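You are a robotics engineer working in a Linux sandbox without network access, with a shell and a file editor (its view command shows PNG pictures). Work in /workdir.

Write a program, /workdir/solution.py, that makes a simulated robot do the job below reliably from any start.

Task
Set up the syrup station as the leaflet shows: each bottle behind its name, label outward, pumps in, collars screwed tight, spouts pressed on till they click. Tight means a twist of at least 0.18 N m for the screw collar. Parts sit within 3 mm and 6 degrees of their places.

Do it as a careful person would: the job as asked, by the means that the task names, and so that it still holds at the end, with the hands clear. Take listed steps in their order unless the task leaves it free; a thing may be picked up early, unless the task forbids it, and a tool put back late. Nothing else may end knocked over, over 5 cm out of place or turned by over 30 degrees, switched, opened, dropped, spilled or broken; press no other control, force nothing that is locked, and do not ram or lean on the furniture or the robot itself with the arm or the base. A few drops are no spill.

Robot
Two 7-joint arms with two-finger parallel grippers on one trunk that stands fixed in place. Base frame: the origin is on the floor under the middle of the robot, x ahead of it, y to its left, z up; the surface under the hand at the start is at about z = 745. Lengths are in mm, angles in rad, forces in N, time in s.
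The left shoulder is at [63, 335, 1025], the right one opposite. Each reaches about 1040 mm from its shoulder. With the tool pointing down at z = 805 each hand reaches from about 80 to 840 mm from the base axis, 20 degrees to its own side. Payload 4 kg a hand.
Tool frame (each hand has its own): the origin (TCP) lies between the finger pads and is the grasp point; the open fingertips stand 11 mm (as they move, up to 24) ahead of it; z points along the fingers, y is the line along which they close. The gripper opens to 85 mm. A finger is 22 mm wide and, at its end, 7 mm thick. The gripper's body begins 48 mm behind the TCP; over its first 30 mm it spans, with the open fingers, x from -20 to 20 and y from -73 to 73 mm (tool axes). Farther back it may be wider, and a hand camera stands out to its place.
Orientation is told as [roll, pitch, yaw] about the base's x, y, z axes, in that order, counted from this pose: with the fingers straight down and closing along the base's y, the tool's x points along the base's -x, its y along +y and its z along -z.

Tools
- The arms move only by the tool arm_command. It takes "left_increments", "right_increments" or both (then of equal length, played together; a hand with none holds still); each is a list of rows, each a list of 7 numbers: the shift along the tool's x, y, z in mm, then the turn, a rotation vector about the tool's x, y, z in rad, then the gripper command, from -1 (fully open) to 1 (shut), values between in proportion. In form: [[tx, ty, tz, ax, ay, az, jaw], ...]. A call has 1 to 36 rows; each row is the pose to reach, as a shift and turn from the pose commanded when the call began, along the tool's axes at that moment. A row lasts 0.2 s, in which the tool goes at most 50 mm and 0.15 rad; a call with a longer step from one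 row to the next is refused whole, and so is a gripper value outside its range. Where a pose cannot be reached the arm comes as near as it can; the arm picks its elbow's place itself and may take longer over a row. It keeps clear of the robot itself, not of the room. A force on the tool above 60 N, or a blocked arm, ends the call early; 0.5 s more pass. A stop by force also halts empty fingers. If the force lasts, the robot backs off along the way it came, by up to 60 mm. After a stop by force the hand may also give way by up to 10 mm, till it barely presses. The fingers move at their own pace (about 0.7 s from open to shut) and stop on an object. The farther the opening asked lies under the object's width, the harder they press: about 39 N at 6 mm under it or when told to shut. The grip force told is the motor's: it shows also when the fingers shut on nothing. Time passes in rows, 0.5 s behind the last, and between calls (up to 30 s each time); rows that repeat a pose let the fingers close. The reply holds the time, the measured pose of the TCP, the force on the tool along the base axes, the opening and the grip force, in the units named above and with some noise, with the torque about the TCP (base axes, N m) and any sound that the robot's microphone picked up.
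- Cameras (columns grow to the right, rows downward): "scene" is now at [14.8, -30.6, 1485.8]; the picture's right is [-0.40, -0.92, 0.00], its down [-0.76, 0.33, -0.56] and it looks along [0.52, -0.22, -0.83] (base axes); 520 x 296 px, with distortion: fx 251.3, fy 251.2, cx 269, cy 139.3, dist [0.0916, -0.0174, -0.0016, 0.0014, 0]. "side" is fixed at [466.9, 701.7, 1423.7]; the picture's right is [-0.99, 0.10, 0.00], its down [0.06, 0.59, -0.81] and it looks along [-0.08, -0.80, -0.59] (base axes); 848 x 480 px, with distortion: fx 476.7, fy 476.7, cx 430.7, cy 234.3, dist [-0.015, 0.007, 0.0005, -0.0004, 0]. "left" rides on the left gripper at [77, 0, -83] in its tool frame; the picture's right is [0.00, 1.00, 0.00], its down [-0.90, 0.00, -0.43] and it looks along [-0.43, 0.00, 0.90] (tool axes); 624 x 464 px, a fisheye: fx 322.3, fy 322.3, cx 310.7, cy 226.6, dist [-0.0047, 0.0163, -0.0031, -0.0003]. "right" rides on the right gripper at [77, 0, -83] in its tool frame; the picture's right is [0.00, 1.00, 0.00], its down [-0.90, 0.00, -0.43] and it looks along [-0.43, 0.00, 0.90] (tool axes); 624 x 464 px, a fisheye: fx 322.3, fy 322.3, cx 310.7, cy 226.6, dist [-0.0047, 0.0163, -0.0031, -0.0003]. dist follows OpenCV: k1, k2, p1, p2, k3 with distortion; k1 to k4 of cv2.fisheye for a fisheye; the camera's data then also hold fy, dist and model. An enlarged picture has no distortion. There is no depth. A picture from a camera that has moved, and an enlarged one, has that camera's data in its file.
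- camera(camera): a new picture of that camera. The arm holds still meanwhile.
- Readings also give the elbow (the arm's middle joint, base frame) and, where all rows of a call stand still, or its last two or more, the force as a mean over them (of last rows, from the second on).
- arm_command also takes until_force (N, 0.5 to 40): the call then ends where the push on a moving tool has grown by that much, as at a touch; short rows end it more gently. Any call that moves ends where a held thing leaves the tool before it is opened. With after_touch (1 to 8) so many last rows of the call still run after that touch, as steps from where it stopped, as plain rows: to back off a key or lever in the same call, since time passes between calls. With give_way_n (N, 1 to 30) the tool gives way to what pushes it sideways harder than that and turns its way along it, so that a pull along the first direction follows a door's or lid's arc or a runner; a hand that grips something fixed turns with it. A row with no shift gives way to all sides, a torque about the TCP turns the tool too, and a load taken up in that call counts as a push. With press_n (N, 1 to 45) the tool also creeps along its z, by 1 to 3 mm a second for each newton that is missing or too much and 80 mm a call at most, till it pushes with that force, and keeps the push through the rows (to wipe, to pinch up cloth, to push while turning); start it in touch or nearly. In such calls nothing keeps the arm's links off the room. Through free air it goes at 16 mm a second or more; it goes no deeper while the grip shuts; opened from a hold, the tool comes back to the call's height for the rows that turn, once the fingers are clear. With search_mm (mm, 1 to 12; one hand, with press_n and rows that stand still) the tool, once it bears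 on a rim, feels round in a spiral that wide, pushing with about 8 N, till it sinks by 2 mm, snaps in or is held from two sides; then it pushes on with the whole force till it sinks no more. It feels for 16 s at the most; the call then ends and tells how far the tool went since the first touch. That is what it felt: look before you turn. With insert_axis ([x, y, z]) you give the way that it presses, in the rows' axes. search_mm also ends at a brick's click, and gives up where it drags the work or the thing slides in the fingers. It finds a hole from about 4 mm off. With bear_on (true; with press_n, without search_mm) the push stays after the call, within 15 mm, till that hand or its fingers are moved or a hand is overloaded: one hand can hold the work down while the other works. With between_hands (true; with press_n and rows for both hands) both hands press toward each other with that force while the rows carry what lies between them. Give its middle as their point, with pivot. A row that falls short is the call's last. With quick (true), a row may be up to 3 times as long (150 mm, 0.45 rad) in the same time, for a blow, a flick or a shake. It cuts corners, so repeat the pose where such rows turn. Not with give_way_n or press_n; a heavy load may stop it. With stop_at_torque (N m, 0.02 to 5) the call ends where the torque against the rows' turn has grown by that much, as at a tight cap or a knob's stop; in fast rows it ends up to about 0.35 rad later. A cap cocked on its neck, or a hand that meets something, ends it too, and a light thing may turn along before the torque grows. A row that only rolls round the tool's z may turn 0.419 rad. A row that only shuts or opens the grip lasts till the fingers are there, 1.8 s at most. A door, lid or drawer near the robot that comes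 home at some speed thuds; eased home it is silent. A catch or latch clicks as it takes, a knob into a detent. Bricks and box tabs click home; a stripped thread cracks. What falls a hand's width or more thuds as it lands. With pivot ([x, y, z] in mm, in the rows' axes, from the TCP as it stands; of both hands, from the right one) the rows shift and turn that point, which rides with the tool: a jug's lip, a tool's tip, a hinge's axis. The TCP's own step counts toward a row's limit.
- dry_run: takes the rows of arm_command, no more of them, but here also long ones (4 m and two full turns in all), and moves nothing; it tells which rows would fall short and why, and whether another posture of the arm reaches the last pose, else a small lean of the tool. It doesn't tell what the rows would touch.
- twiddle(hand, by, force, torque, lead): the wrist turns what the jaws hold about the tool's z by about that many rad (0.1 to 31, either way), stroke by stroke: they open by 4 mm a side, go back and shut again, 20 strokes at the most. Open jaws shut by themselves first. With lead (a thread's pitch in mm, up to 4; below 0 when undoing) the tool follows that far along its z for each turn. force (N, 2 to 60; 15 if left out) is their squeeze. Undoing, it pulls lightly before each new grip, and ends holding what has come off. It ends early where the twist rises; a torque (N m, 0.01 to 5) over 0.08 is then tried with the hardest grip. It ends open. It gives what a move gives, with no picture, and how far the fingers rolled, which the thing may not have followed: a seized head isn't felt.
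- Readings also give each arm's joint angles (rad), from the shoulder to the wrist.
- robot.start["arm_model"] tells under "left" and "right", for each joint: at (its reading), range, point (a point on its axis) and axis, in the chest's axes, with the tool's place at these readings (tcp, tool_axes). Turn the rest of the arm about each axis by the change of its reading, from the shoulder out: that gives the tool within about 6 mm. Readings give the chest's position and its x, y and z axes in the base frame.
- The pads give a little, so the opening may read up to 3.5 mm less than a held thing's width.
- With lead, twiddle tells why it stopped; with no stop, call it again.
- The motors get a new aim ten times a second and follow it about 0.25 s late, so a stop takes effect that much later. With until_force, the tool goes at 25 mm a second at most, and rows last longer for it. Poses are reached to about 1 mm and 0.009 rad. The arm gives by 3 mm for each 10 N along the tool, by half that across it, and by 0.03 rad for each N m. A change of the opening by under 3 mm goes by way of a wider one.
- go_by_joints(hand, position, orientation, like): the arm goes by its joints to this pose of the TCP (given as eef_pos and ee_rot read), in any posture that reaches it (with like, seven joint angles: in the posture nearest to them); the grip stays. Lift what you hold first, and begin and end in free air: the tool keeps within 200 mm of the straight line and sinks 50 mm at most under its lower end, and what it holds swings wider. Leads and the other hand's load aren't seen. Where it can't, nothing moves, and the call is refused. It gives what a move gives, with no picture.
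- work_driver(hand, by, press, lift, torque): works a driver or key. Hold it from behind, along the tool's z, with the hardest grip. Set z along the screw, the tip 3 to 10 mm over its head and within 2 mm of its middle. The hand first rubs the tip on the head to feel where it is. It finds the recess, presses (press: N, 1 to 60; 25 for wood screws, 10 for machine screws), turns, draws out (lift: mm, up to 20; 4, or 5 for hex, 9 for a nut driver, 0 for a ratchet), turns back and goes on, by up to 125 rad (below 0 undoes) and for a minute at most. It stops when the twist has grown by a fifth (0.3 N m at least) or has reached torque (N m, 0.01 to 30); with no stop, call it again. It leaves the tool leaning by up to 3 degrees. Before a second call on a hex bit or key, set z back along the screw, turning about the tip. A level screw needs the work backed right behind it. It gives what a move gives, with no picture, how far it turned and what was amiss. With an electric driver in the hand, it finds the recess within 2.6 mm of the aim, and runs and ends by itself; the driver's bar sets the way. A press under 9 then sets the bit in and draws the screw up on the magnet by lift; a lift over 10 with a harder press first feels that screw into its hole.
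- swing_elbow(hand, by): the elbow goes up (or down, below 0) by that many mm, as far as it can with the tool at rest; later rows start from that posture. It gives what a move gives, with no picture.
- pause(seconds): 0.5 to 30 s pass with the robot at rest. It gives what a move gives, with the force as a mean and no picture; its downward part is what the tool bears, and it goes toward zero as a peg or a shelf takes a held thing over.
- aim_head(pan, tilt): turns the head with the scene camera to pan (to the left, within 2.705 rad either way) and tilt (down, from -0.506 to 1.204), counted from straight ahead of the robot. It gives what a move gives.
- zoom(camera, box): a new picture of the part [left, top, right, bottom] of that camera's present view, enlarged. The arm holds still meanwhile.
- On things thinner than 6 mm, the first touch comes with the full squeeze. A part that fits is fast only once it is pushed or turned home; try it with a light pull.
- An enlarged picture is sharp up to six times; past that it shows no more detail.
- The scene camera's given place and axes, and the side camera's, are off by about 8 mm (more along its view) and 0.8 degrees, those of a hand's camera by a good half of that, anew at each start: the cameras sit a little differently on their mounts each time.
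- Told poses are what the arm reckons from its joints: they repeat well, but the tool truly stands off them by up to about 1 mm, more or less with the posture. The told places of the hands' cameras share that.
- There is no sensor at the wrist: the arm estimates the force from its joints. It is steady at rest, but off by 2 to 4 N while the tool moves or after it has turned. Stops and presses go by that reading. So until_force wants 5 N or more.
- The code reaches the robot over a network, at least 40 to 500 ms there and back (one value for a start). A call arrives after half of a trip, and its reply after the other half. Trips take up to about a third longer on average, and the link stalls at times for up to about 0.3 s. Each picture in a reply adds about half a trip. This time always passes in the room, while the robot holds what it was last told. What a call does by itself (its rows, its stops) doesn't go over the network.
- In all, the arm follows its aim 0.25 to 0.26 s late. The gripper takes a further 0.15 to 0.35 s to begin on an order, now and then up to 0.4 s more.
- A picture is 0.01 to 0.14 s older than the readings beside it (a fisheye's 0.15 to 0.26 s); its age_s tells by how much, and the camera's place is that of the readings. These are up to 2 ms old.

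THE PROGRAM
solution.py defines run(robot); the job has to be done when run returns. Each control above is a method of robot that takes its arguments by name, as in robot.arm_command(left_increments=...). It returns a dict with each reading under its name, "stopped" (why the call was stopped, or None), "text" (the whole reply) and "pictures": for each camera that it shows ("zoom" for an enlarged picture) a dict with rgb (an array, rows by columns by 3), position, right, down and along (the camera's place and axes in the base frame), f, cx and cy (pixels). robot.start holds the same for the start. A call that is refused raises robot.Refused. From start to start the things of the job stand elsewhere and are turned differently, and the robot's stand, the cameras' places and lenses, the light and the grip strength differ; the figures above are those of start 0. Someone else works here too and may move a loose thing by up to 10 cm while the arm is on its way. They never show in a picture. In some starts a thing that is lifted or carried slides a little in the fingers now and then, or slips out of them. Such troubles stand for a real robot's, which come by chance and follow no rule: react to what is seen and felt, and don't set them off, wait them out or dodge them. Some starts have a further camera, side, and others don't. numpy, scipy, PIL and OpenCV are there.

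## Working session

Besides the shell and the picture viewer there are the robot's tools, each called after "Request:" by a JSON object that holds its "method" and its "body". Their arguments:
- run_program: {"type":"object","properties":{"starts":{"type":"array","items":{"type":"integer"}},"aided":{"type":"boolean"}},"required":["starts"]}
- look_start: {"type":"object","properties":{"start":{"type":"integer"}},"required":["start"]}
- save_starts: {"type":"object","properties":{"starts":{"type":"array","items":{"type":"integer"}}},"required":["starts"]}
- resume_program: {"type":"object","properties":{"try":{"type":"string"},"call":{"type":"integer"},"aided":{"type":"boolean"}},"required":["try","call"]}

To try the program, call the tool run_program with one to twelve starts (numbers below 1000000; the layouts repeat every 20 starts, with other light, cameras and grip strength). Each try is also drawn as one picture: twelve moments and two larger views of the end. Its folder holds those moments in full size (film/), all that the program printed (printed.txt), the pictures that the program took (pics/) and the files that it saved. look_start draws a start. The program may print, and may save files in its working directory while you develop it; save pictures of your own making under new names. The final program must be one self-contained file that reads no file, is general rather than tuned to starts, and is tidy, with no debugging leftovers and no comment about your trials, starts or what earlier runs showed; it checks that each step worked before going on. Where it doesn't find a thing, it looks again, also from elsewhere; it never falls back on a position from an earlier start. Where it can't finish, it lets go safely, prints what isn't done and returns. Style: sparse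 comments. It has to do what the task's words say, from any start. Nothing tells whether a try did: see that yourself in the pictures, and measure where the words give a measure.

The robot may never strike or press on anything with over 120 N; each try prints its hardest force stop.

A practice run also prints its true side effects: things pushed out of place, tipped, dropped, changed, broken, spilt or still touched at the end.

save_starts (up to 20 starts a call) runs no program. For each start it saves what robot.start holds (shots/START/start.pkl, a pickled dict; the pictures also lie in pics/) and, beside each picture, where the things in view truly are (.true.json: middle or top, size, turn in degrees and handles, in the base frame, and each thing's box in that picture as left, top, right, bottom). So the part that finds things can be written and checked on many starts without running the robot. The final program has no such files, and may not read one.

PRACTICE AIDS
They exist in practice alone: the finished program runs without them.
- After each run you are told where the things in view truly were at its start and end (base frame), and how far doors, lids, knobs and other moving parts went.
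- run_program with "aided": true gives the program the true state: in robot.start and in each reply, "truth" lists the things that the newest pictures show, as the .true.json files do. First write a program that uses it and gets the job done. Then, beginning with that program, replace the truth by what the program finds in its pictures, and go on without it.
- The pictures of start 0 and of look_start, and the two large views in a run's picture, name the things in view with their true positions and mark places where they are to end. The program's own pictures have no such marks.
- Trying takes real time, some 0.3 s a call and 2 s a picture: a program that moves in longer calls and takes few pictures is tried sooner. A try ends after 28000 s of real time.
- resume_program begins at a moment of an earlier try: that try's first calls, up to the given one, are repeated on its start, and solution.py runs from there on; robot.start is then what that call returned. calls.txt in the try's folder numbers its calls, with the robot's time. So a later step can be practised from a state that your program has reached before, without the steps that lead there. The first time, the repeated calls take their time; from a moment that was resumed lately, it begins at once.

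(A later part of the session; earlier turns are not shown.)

Request:
{"method": "run_program", "body": {"starts": [200,201,202,203,204,205,206,207,208,209]}}

```text
start 200: the program ran to its end; ended at 789 s after 433 calls; force stops 0; side effects: none; picture: runs/034_start200/film.png
truly, at the start (base frame, mm): caramel syrup bottle middle [419.0, 132.0, 822.0], turned -170.0 degrees; syrup pump middle [525.0, -320.0, 845.0], turned -90.0 degrees; mint syrup bottle middle [510.0, 80.0, 822.0], turned -102.0 degrees; syrup pump middle [525.0, -375.0, 845.0], turned -90.0 degrees; raspberry syrup bottle middle [365.0, 65.0, 822.0], turned -85.0 degrees; syrup pump middle [525.0, -430.0, 845.0], turned -90.0 degrees; screw collar middle [430.0, -295.0, 766.0], turned -90.0 degrees; pump spout middle [345.0, -295.0, 768.0], turned -90.0 degrees; screw collar middle [430.0, -363.0, 766.0], turned -90.0 degrees; pump spout middle [345.0, -363.0, 768.0], turned -90.0 degrees; screw collar middle [430.0, -431.0, 766.0], turned -90.0 degrees; pump spout middle [345.0, -431.0, 768.0], turned -90.0 degrees; syrup caddy middle [475.0, -125.0, 775.0], turned -90.0 degrees; teal parts board middle [435.0, -125.0, 814.0], turned -90.0 degrees; syrup station leaflet middle [717.0, 127.0, 878.0], turned -95.0 degrees
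truly, at the end (base frame, mm): caramel syrup bottle middle [476.0, -45.0, 830.0], turned -92.0 degrees; syrup pump middle [476.0, -45.0, 857.0], turned -100.0 degrees; mint syrup bottle middle [475.0, -125.0, 830.0], turned -92.0 degrees; syrup pump middle [476.0, -125.0, 857.0], turned -89.0 degrees; raspberry syrup bottle middle [475.0, -205.0, 830.0], turned -92.0 degrees; syrup pump middle [475.0, -205.0, 857.0], turned -89.0 degrees; screw collar middle [476.0, -45.0, 891.0], turned -106.0 degrees; pump spout middle [460.0, -45.0, 938.0], turned -90.0 degrees; screw collar middle [475.0, -125.0, 891.0], turned 15.0 degrees; pump spout middle [460.0, -125.0, 938.0], turned -90.0 degrees; screw collar middle [475.0, -205.0, 891.0], turned -86.0 degrees; pump spout middle [459.0, -205.0, 938.0], turned -90.0 degrees
The raspberry bottle's collar bore 0.22 N m.
The mint bottle's collar bore 0.54 N m.
The caramel bottle's collar bore 0.45 N m.
The syrup station is set up.

start 201: the program ran to its end; ended at 691 s after 319 calls; force stops 0; side effects: none; picture: runs/034_start201/film.png
truly, at the start (base frame, mm): caramel syrup bottle middle [499.0, 156.0, 822.0], turned 124.0 degrees; syrup pump middle [625.0, -320.0, 845.0], turned -90.0 degrees; mint syrup bottle middle [598.0, 72.0, 822.0], turned 151.0 degrees; syrup pump middle [625.0, -375.0, 845.0], turned -90.0 degrees; raspberry syrup bottle middle [465.0, 65.0, 822.0], turned -85.0 degrees; syrup pump middle [625.0, -430.0, 845.0], turned -90.0 degrees; screw collar middle [530.0, -295.0, 766.0], turned -90.0 degrees; pump spout middle [445.0, -295.0, 768.0], turned -90.0 degrees; screw collar middle [530.0, -363.0, 766.0], turned -90.0 degrees; pump spout middle [455.0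, -382.0, 768.0], turned 83.0 degrees; screw collar middle [530.0, -431.0, 766.0], turned -90.0 degrees; pump spout middle [435.0, -442.0, 768.0], turned -128.0 degrees; syrup caddy middle [575.0, -125.0, 775.0], turned -90.0 degrees; teal parts board middle [535.0, -125.0, 814.0], turned -90.0 degrees
truly, at the end (base frame, mm): caramel syrup bottle middle [574.0, -45.0, 830.0], turned -90.0 degrees; syrup pump middle [575.0, -46.0, 857.0], turned -87.0 degrees; mint syrup bottle middle [575.0, -125.0, 830.0], turned -90.0 degrees; syrup pump middle [575.0, -126.0, 857.0], turned -90.0 degrees; raspberry syrup bottle middle [575.0, -205.0, 830.0], turned -90.0 degrees; syrup pump middle [575.0, -206.0, 857.0], turned -89.0 degrees; screw collar middle [615.0, -335.0, 766.0], turned -96.0 degrees; pump spout middle [445.0, -295.0, 768.0], turned -90.0 degrees; screw collar middle [574.0, -45.0, 897.0], turned -79.0 degrees; pump spout middle [455.0, -382.0, 768.0], turned 83.0 degrees; screw collar middle [575.0, -125.0, 897.0], turned -64.0 degrees; pump spout middle [435.0, -442.0, 768.0], turned -128.0 degrees
Could not fit the raspberry bottle: a bottle has been moved.
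Could not fit the mint bottle: a bottle has been moved.
Could not fit the collar of the caramel bottle: the fingers did not close on the collar.
Could not fit the collar of the raspberry bottle: it cannot be reached.
Could not fit the collar of the raspberry bottle: it cannot be reached.
Could not fit the collar of the raspberry bottle: it cannot be reached.
Not done: fit the collar of the raspberry bottle; tighten the collar of the raspberry bottle; tighten the collar of the mint bottle; tighten the collar of the caramel bottle; fit the spout of the caramel bottle; fit the spout of the mint bottle; fit the spout of the raspberry bottle; check the spouts.

start 202: the program ran to its end; ended at 733 s after 414 calls; force stops 0; side effects: none; picture: runs/034_start202/film.png
truly, at the start (base frame, mm): caramel syrup bottle middle [408.0, 369.0, 822.0], turned -76.0 degrees; syrup pump middle [525.0, -120.0, 845.0], turned -90.0 degrees; mint syrup bottle middle [496.0, 294.0, 822.0], turned -102.0 degrees; syrup pump middle [525.0, -175.0, 845.0], turned -90.0 degrees; raspberry syrup bottle middle [357.0, 284.0, 822.0], turned -95.0 degrees; syrup pump middle [525.0, -230.0, 845.0], turned -90.0 degrees; screw collar middle [430.0, -95.0, 766.0], turned -90.0 degrees; pump spout middle [337.0, -90.0, 768.0], turned 2.0 degrees; screw collar middle [430.0, -163.0, 766.0], turned -90.0 degrees; pump spout middle [345.0, -163.0, 768.0], turned -90.0 degrees; screw collar middle [430.0, -231.0, 766.0], turned -90.0 degrees; pump spout middle [345.0, -231.0, 768.0], turned -90.0 degrees; syrup caddy middle [475.0, 75.0, 775.0], turned -90.0 degrees; teal parts board middle [435.0, 75.0, 814.0], turned -90.0 degrees; syrup station leaflet middle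 [703.0, 257.0, 878.0], turned -89.0 degrees
truly, at the end (base frame, mm): caramel syrup bottle middle [475.0, 155.0, 830.0], turned -92.0 degrees; syrup pump middle [476.0, 155.0, 857.0], turned -87.0 degrees; mint syrup bottle middle [475.0, 75.0, 830.0], turned -92.0 degrees; syrup pump middle [475.0, 75.0, 857.0], turned -91.0 degrees; raspberry syrup bottle middle [475.0, -5.0, 830.0], turned -92.0 degrees; syrup pump middle [475.0, -6.0, 857.0], turned -91.0 degrees; screw collar middle [475.0, 155.0, 891.0], turned -102.0 degrees; pump spout middle [460.0, 155.0, 938.0], turned -91.0 degrees; screw collar middle [475.0, 75.0, 891.0], turned -44.0 degrees; pump spout middle [460.0, 75.0, 938.0], turned -90.0 degrees; screw collar middle [475.0, -5.0, 891.0], turned -141.0 degrees; pump spout middle [460.0, -6.0, 938.0], turned -90.0 degrees
Could not fit the collar of the raspberry bottle: the right arm was stopped: stopped in row 9 (right hand): the held thing left the tool; the commanded pose is now the measured one.
The raspberry bottle's collar bore 0.36 N m.
The mint bottle's collar bore 0.23 N m.
The caramel bottle's collar bore 0.38 N m.
The syrup station is set up.

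start 203: the program ran to its end; ended at 1341 s after 582 calls; force stops 0; side effects: none; picture: runs/034_start203/film.png
truly, at the start (base frame, mm): caramel syrup bottle middle [465.0, 210.0, 822.0], turned -82.0 degrees; syrup pump middle [575.0, -270.0, 845.0], turned -90.0 degrees; mint syrup bottle middle [560.0, 130.0, 822.0], turned -102.0 degrees; syrup pump middle [575.0, -325.0, 845.0], turned -90.0 degrees; raspberry syrup bottle middle [415.0, 115.0, 822.0], turned -85.0 degrees; syrup pump middle [575.0, -380.0, 845.0], turned -90.0 degrees; screw collar middle [480.0, -245.0, 766.0], turned -90.0 degrees; pump spout middle [395.0, -245.0, 768.0], turned -90.0 degrees; screw collar middle [480.0, -313.0, 766.0], turned -90.0 degrees; pump spout middle [395.0, -313.0, 768.0], turned -90.0 degrees; screw collar middle [489.0, -385.0, 766.0], turned -69.0 degrees; pump spout middle [395.0, -381.0, 768.0], turned -90.0 degrees; syrup caddy middle [525.0, -75.0, 775.0], turned -90.0 degrees; syrup station leaflet middle [772.0, 152.0, 878.0], turned -87.0 degrees; teal parts board middle [485.0, -75.0, 814.0], turned -90.0 degrees
truly, at the end (base frame, mm): caramel syrup bottle middle [526.0, 5.0, 830.0], turned -92.0 degrees; syrup pump middle [526.0, 5.0, 857.0], turned -84.0 degrees; mint syrup bottle middle [526.0, -75.0, 830.0], turned -92.0 degrees; syrup pump middle [526.0, -75.0, 857.0], turned -94.0 degrees; raspberry syrup bottle middle [526.0, -155.0, 830.0], turned -92.0 degrees; syrup pump middle [526.0, -155.0, 857.0], turned -90.0 degrees; screw collar middle [526.0, 5.0, 891.0], turned -116.0 degrees; pump spout middle [511.0, 5.0, 938.0], turned -90.0 degrees; screw collar middle [526.0, -75.0, 891.0], turned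 -97.0 degrees; pump spout middle [511.0, -75.0, 938.0], turned -90.0 degrees; screw collar middle [526.0, -155.0, 891.0], turned 60.0 degrees; pump spout middle [511.0, -155.0, 938.0], turned -90.0 degrees
Could not fit the raspberry bottle: the raspberry bottle could not be carried to its place.
Could not fit the raspberry bottle: the label of the raspberry bottle was not seen.
Could not fit the raspberry bottle: a bottle has been moved.
Could not fit the raspberry bottle: a bottle has been moved.
Could not fit the raspberry bottle: the label of the raspberry bottle was not seen.
Could not fit the raspberry bottle: the raspberry bottle does not face the front.
The raspberry bottle's collar bore 0.40 N m.
The mint bottle's collar bore 0.36 N m.
The caramel bottle's collar bore 0.29 N m.
The syrup station is set up.

start 204: the program ran to its end; ended at 715 s after 401 calls; force stops 0; side effects: none; picture: runs/034_start204/film.png
truly, at the start (base frame, mm): caramel syrup bottle middle [515.0, 160.0, 822.0], turned -82.0 degrees; syrup pump middle [625.0, -320.0, 845.0], turned -90.0 degrees; mint syrup bottle middle [610.0, 80.0, 822.0], turned -102.0 degrees; syrup pump middle [625.0, -375.0, 845.0], turned -90.0 degrees; raspberry syrup bottle middle [478.0, 53.0, 822.0], turned 69.0 degrees; syrup pump middle [625.0, -430.0, 845.0], turned -90.0 degrees; screw collar middle [530.0, -295.0, 766.0], turned -90.0 degrees; pump spout middle [445.0, -295.0, 768.0], turned -90.0 degrees; screw collar middle [530.0, -363.0, 766.0], turned -90.0 degrees; pump spout middle [445.0, -363.0, 768.0], turned -90.0 degrees; screw collar middle [511.0, -426.0, 766.0], turned -90.0 degrees; pump spout middle [445.0, -431.0, 768.0], turned -90.0 degrees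; teal parts board middle [535.0, -125.0, 814.0], turned -90.0 degrees; syrup caddy middle [575.0, -125.0, 775.0], turned -90.0 degrees
truly, at the end (base frame, mm): caramel syrup bottle middle [576.0, -45.0, 830.0], turned -92.0 degrees; syrup pump middle [576.0, -44.0, 857.0], turned -92.0 degrees; mint syrup bottle middle [575.0, -125.0, 830.0], turned -92.0 degrees; syrup pump middle [576.0, -125.0, 857.0], turned -86.0 degrees; raspberry syrup bottle middle [575.0, -205.0, 830.0], turned -92.0 degrees; syrup pump middle [575.0, -205.0, 857.0], turned -94.0 degrees; screw collar middle [576.0, -45.0, 891.0], turned -165.0 degrees; pump spout middle [560.0, -44.0, 938.0], turned -90.0 degrees; screw collar middle [575.0, -125.0, 891.0], turned -88.0 degrees; pump spout middle [561.0, -125.0, 938.0], turned -91.0 degrees; screw collar middle [575.0, -205.0, 891.0], turned -115.0 degrees; pump spout middle [560.0, -204.0, 938.0], turned -91.0 degrees
The raspberry bottle's collar bore 0.51 N m.
The mint bottle's collar bore 0.41 N m.
The caramel bottle's collar bore 0.41 N m.
The syrup station is set up.

start 205: the program ran to its end; ended at 740 s after 410 calls; force stops 0; side effects: none; picture: runs/034_start205/film.png
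truly, at the start (base frame, mm): caramel syrup bottle middle [445.0, 364.0, 822.0], turned -169.0 degrees; syrup pump middle [575.0, -120.0, 845.0], turned -90.0 degrees; mint syrup bottle middle [571.0, 277.0, 822.0], turned -135.0 degrees; syrup pump middle [575.0, -175.0, 845.0], turned -90.0 degrees; raspberry syrup bottle middle [415.0, 265.0, 822.0], turned -85.0 degrees; syrup pump middle [575.0, -230.0, 845.0], turned -90.0 degrees; screw collar middle [480.0, -95.0, 766.0], turned -90.0 degrees; pump spout middle [397.0, -69.0, 768.0], turned -172.0 degrees; screw collar middle [480.0, -163.0, 766.0], turned -90.0 degrees; pump spout middle [395.0, -163.0, 768.0], turned -90.0 degrees; screw collar middle [480.0, -231.0, 766.0], turned -90.0 degrees; pump spout middle [404.0, -221.0, 768.0], turned -72.0 degrees; syrup caddy middle [525.0, 75.0, 775.0], turned -90.0 degrees; teal parts board middle [485.0, 75.0, 814.0], turned -90.0 degrees
truly, at the end (base frame, mm): caramel syrup bottle middle [526.0, 155.0, 830.0], turned -92.0 degrees; syrup pump middle [526.0, 154.0, 857.0], turned -88.0 degrees; mint syrup bottle middle [525.0, 75.0, 830.0], turned -91.0 degrees; syrup pump middle [526.0, 74.0, 857.0], turned -86.0 degrees; raspberry syrup bottle middle [525.0, -5.0, 830.0], turned -92.0 degrees; syrup pump middle [525.0, -6.0, 857.0], turned -83.0 degrees; screw collar middle [526.0, 155.0, 891.0], turned -97.0 degrees; pump spout middle [511.0, 154.0, 938.0], turned -90.0 degrees; screw collar middle [525.0, 75.0, 891.0], turned -110.0 degrees; pump spout middle [511.0, 74.0, 938.0], turned -89.0 degrees; screw collar middle [525.0, -5.0, 891.0], turned -107.0 degrees; pump spout middle [510.0, -6.0, 938.0], turned -91.0 degrees
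The raspberry bottle's collar bore 0.29 N m.
The mint bottle's collar bore 0.45 N m.
The caramel bottle's collar bore 0.41 N m.
The syrup station is set up.

start 206: the program ran to its end; ended at 714 s after 406 calls; force stops 0; side effects: none; picture: runs/034_start206/film.png
truly, at the start (base frame, mm): caramel syrup bottle middle [465.0, 210.0, 822.0], turned -82.0 degrees; syrup pump middle [575.0, -270.0, 845.0], turned -90.0 degrees; mint syrup bottle middle [560.0, 130.0, 822.0], turned -102.0 degrees; syrup pump middle [575.0, -325.0, 845.0], turned -90.0 degrees; raspberry syrup bottle middle [404.0, 100.0, 822.0], turned 92.0 degrees; syrup pump middle [575.0, -380.0, 845.0], turned -90.0 degrees; screw collar middle [480.0, -245.0, 766.0], turned -90.0 degrees; pump spout middle [387.0, -247.0, 768.0], turned -30.0 degrees; screw collar middle [480.0, -313.0, 766.0], turned -90.0 degrees; pump spout middle [395.0, -313.0, 768.0], turned -90.0 degrees; screw collar middle [480.0, -381.0, 766.0], turned -90.0 degrees; pump spout middle [395.0, -381.0, 768.0], turned -90.0 degrees; syrup caddy middle [525.0, -75.0, 775.0], turned -90.0 degrees; teal parts board middle [485.0, -75.0, 814.0], turned -90.0 degrees; syrup station leaflet middle [811.0, 190.0, 878.0], turned -92.0 degrees
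truly, at the end (base frame, mm): caramel syrup bottle middle [526.0, 5.0, 830.0], turned -92.0 degrees; syrup pump middle [526.0, 5.0, 857.0], turned -86.0 degrees; mint syrup bottle middle [526.0, -75.0, 830.0], turned -92.0 degrees; syrup pump middle [526.0, -76.0, 857.0], turned -91.0 degrees; raspberry syrup bottle middle [525.0, -155.0, 830.0], turned -92.0 degrees; syrup pump middle [525.0, -155.0, 857.0], turned -83.0 degrees; screw collar middle [526.0, 5.0, 891.0], turned -32.0 degrees; pump spout middle [511.0, 5.0, 938.0], turned -90.0 degrees; screw collar middle [526.0, -75.0, 891.0], turned 3.0 degrees; pump spout middle [510.0, -75.0, 938.0], turned -91.0 degrees; screw collar middle [525.0, -155.0, 891.0], turned -76.0 degrees; pump spout middle [510.0, -154.0, 938.0], turned -91.0 degrees
The raspberry bottle's collar bore 0.33 N m.
The mint bottle's collar bore 0.38 N m.
The caramel bottle's collar bore 0.36 N m.
The syrup station is set up.

start 207: the program ran to its end; ended at 798 s after 419 calls; force stops 0; side effects: none; picture: runs/034_start207/film.png
truly, at the start (base frame, mm): caramel syrup bottle middle [458.0, 145.0, 822.0], turned 35.0 degrees; syrup pump middle [575.0, -320.0, 845.0], turned -90.0 degrees; mint syrup bottle middle [560.0, 80.0, 822.0], turned -102.0 degrees; syrup pump middle [575.0, -375.0, 845.0], turned -90.0 degrees; raspberry syrup bottle middle [415.0, 65.0, 822.0], turned -85.0 degrees; syrup pump middle [575.0, -430.0, 845.0], turned -90.0 degrees; screw collar middle [480.0, -295.0, 766.0], turned -90.0 degrees; pump spout middle [395.0, -295.0, 768.0], turned -90.0 degrees; screw collar middle [480.0, -363.0, 766.0], turned -90.0 degrees; pump spout middle [408.0, -368.0, 768.0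], turned 35.0 degrees; screw collar middle [480.0, -431.0, 766.0], turned -90.0 degrees; pump spout middle [395.0, -431.0, 768.0], turned -90.0 degrees; syrup caddy middle [525.0, -125.0, 775.0], turned -90.0 degrees; teal parts board middle [485.0, -125.0, 814.0], turned -90.0 degrees; syrup station leaflet middle [803.0, 146.0, 878.0], turned -99.0 degrees
truly, at the end (base frame, mm): caramel syrup bottle middle [526.0, -45.0, 830.0], turned -92.0 degrees; syrup pump middle [526.0, -45.0, 857.0], turned -93.0 degrees; mint syrup bottle middle [526.0, -125.0, 830.0], turned -92.0 degrees; syrup pump middle [526.0, -125.0, 857.0], turned -94.0 degrees; raspberry syrup bottle middle [525.0, -205.0, 830.0], turned -92.0 degrees; syrup pump middle [526.0, -205.0, 857.0], turned -91.0 degrees; screw collar middle [526.0, -45.0, 891.0], turned -5.0 degrees; pump spout middle [511.0, -44.0, 938.0], turned -91.0 degrees; screw collar middle [526.0, -125.0, 891.0], turned 43.0 degrees; pump spout middle [510.0, -125.0, 938.0], turned -91.0 degrees; screw collar middle [525.0, -205.0, 891.0], turned -77.0 degrees; pump spout middle [510.0, -204.0, 938.0], turned -91.0 degrees
The raspberry bottle's collar bore 0.45 N m.
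The mint bottle's collar bore 0.55 N m.
The caramel bottle's collar bore 0.54 N m.
The syrup station is set up.

start 208: the program ran to its end; ended at 777 s after 423 calls; force stops 0; side effects: none; picture: runs/034_start208/film.png
truly, at the start (base frame, mm): caramel syrup bottle middle [522.0, 369.0, 822.0], turned -131.0 degrees; syrup pump middle [625.0, -120.0, 845.0], turned -90.0 degrees; mint syrup bottle middle [596.0, 282.0, 822.0], turned 98.0 degrees; syrup pump middle [625.0, -175.0, 845.0], turned -90.0 degrees; raspberry syrup bottle middle [465.0, 265.0, 822.0], turned -85.0 degrees; syrup pump middle [625.0, -230.0, 845.0], turned -90.0 degrees; screw collar middle [517.0, -100.0, 766.0], turned 154.0 degrees; pump spout middle [445.0, -95.0, 768.0], turned -90.0 degrees; screw collar middle [530.0, -163.0, 766.0], turned -90.0 degrees; pump spout middle [445.0, -163.0, 768.0], turned -90.0 degrees; screw collar middle [525.0, -249.0, 766.0], turned 96.0 degrees; pump spout middle [445.0, -231.0, 768.0], turned -90.0 degrees; syrup caddy middle [575.0, 75.0, 775.0], turned -90.0 degrees; teal parts board middle [535.0, 75.0, 814.0], turned -90.0 degrees
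truly, at the end (base frame, mm): caramel syrup bottle middle [575.0, 154.0, 830.0], turned -92.0 degrees; syrup pump middle [576.0, 154.0, 857.0], turned -95.0 degrees; mint syrup bottle middle [575.0, 75.0, 830.0], turned -92.0 degrees; syrup pump middle [576.0, 74.0, 857.0], turned -92.0 degrees; raspberry syrup bottle middle [575.0, -5.0, 830.0], turned -92.0 degrees; syrup pump middle [575.0, -5.0, 857.0], turned -84.0 degrees; screw collar middle [575.0, 154.0, 891.0], turned 126.0 degrees; pump spout middle [561.0, 154.0, 938.0], turned -91.0 degrees; screw collar middle [575.0, 75.0, 891.0], turned -127.0 degrees; pump spout middle [560.0, 74.0, 938.0], turned -90.0 degrees; screw collar middle [575.0, -5.0, 891.0], turned 37.0 degrees; pump spout middle [560.0, -5.0, 938.0], turned -90.0 degrees
Could not fit the collar of the caramel bottle: the fingers did not close on the collar.
The raspberry bottle's collar bore 0.55 N m.
The mint bottle's collar bore 0.73 N m.
The caramel bottle's collar bore 0.65 N m.
The syrup station is set up.

start 209: the program ran to its end; ended at 773 s after 410 calls; force stops 0; side effects: none; picture: runs/034_start209/film.png
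truly, at the start (base frame, mm): caramel syrup bottle middle [415.0, 210.0, 822.0], turned -82.0 degrees; syrup pump middle [525.0, -270.0, 845.0], turned -90.0 degrees; mint syrup bottle middle [510.0, 130.0, 822.0], turned -102.0 degrees; syrup pump middle [525.0, -325.0, 845.0], turned -90.0 degrees; raspberry syrup bottle middle [365.0, 115.0, 822.0], turned -85.0 degrees; syrup pump middle [525.0, -380.0, 845.0], turned -90.0 degrees; screw collar middle [430.0, -245.0, 766.0], turned -90.0 degrees; pump spout middle [350.0, -256.0, 768.0], turned 85.0 degrees; screw collar middle [430.0, -313.0, 766.0], turned -90.0 degrees; pump spout middle [345.0, -313.0, 768.0], turned -90.0 degrees; screw collar middle [430.0, -381.0, 766.0], turned -90.0 degrees; pump spout middle [344.0, -385.0, 768.0], turned -168.0 degrees; syrup caddy middle [475.0, -75.0, 775.0], turned -90.0 degrees; teal parts board middle [435.0, -75.0, 814.0], turned -90.0 degrees; syrup station leaflet middle [735.0, 155.0, 878.0], turned -99.0 degrees
truly, at the end (base frame, mm): caramel syrup bottle middle [475.0, 5.0, 830.0], turned -92.0 degrees; syrup pump middle [475.0, 5.0, 857.0], turned -100.0 degrees; mint syrup bottle middle [475.0, -75.0, 830.0], turned -92.0 degrees; syrup pump middle [475.0, -75.0, 857.0], turned -96.0 degrees; raspberry syrup bottle middle [475.0, -155.0, 830.0], turned -92.0 degrees; syrup pump middle [474.0, -156.0, 857.0], turned -68.0 degrees; screw collar middle [475.0, 5.0, 891.0], turned -83.0 degrees; pump spout middle [459.0, 4.0, 938.0], turned -89.0 degrees; screw collar middle [475.0, -75.0, 891.0], turned -54.0 degrees; pump spout middle [459.0, -75.0, 938.0], turned -90.0 degrees; screw collar middle [475.0, -155.0, 891.0], turned -111.0 degrees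; pump spout middle [459.0, -155.0, 938.0], turned -91.0 degrees
The raspberry bottle's collar bore 0.36 N m.
The mint bottle's collar bore 0.37 N m.
The caramel bottle's collar bore 0.42 N m.
Could not fit the spout of the raspberry bottle: the fingers did not close on the spout.
The syrup station is set up.
```

```bash
cd /workdir && cmp solution.py v/sol_034.py && echo same && ls runs | tail -12 && wc -l src/*.py && cat runs/034_start203/printed.txt && echo ---- && cat runs/034_start201/printed.txt
```

```text
same
033_start166
033_start167
034_start200
034_start201
034_start202
034_start203
034_start204
034_start205
034_start206
034_start207
034_start208
034_start209
  198 src/a_geo.py
  116 src/a_parts.py
  219 src/b_view.py
  171 src/c_arm.py
  176 src/c_find.py
  169 src/d_scene.py
   94 src/dev.py
  152 src/e_plan.py
  519 src/f_job.py
   19 src/x_curve.py
   30 src/x_drop.py
   28 src/x_inj.py
   15 src/x_j.py
   26 src/x_nook.py
   12 src/x_res.py
   26 src/x_strip.py
   23 src/x_tq.py
 1993 total
Could not fit the raspberry bottle: the raspberry bottle could not be carried to its place.
Could not fit the raspberry bottle: the label of the raspberry bottle was not seen.
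Could not fit the raspberry bottle: a bottle has been moved.
Could not fit the raspberry bottle: a bottle has been moved.
Could not fit the raspberry bottle: the label of the raspberry bottle was not seen.
Could not fit the raspberry bottle: the raspberry bottle does not face the front.
The raspberry bottle's collar bore 0.40 N m.
The mint bottle's collar bore 0.36 N m.
The caramel bottle's collar bore 0.29 N m.
The syrup station is set up.
----
Could not fit the raspberry bottle: a bottle has been moved.
Could not fit the mint bottle: a bottle has been moved.
Could not fit the collar of the caramel bottle: the fingers did not close on the collar.
Could not fit the collar of the raspberry bottle: it cannot be reached.
Could not fit the collar of the raspberry bottle: it cannot be reached.
Could not fit the collar of the raspberry bottle: it cannot be reached.
Not done: fit the collar of the raspberry bottle; tighten the collar of the raspberry bottle; tighten the collar of the mint bottle; tighten the collar of the caramel bottle; fit the spout of the caramel bottle; fit the spout of the mint bottle; fit the spout of the raspberry bottle; check the spouts.
```

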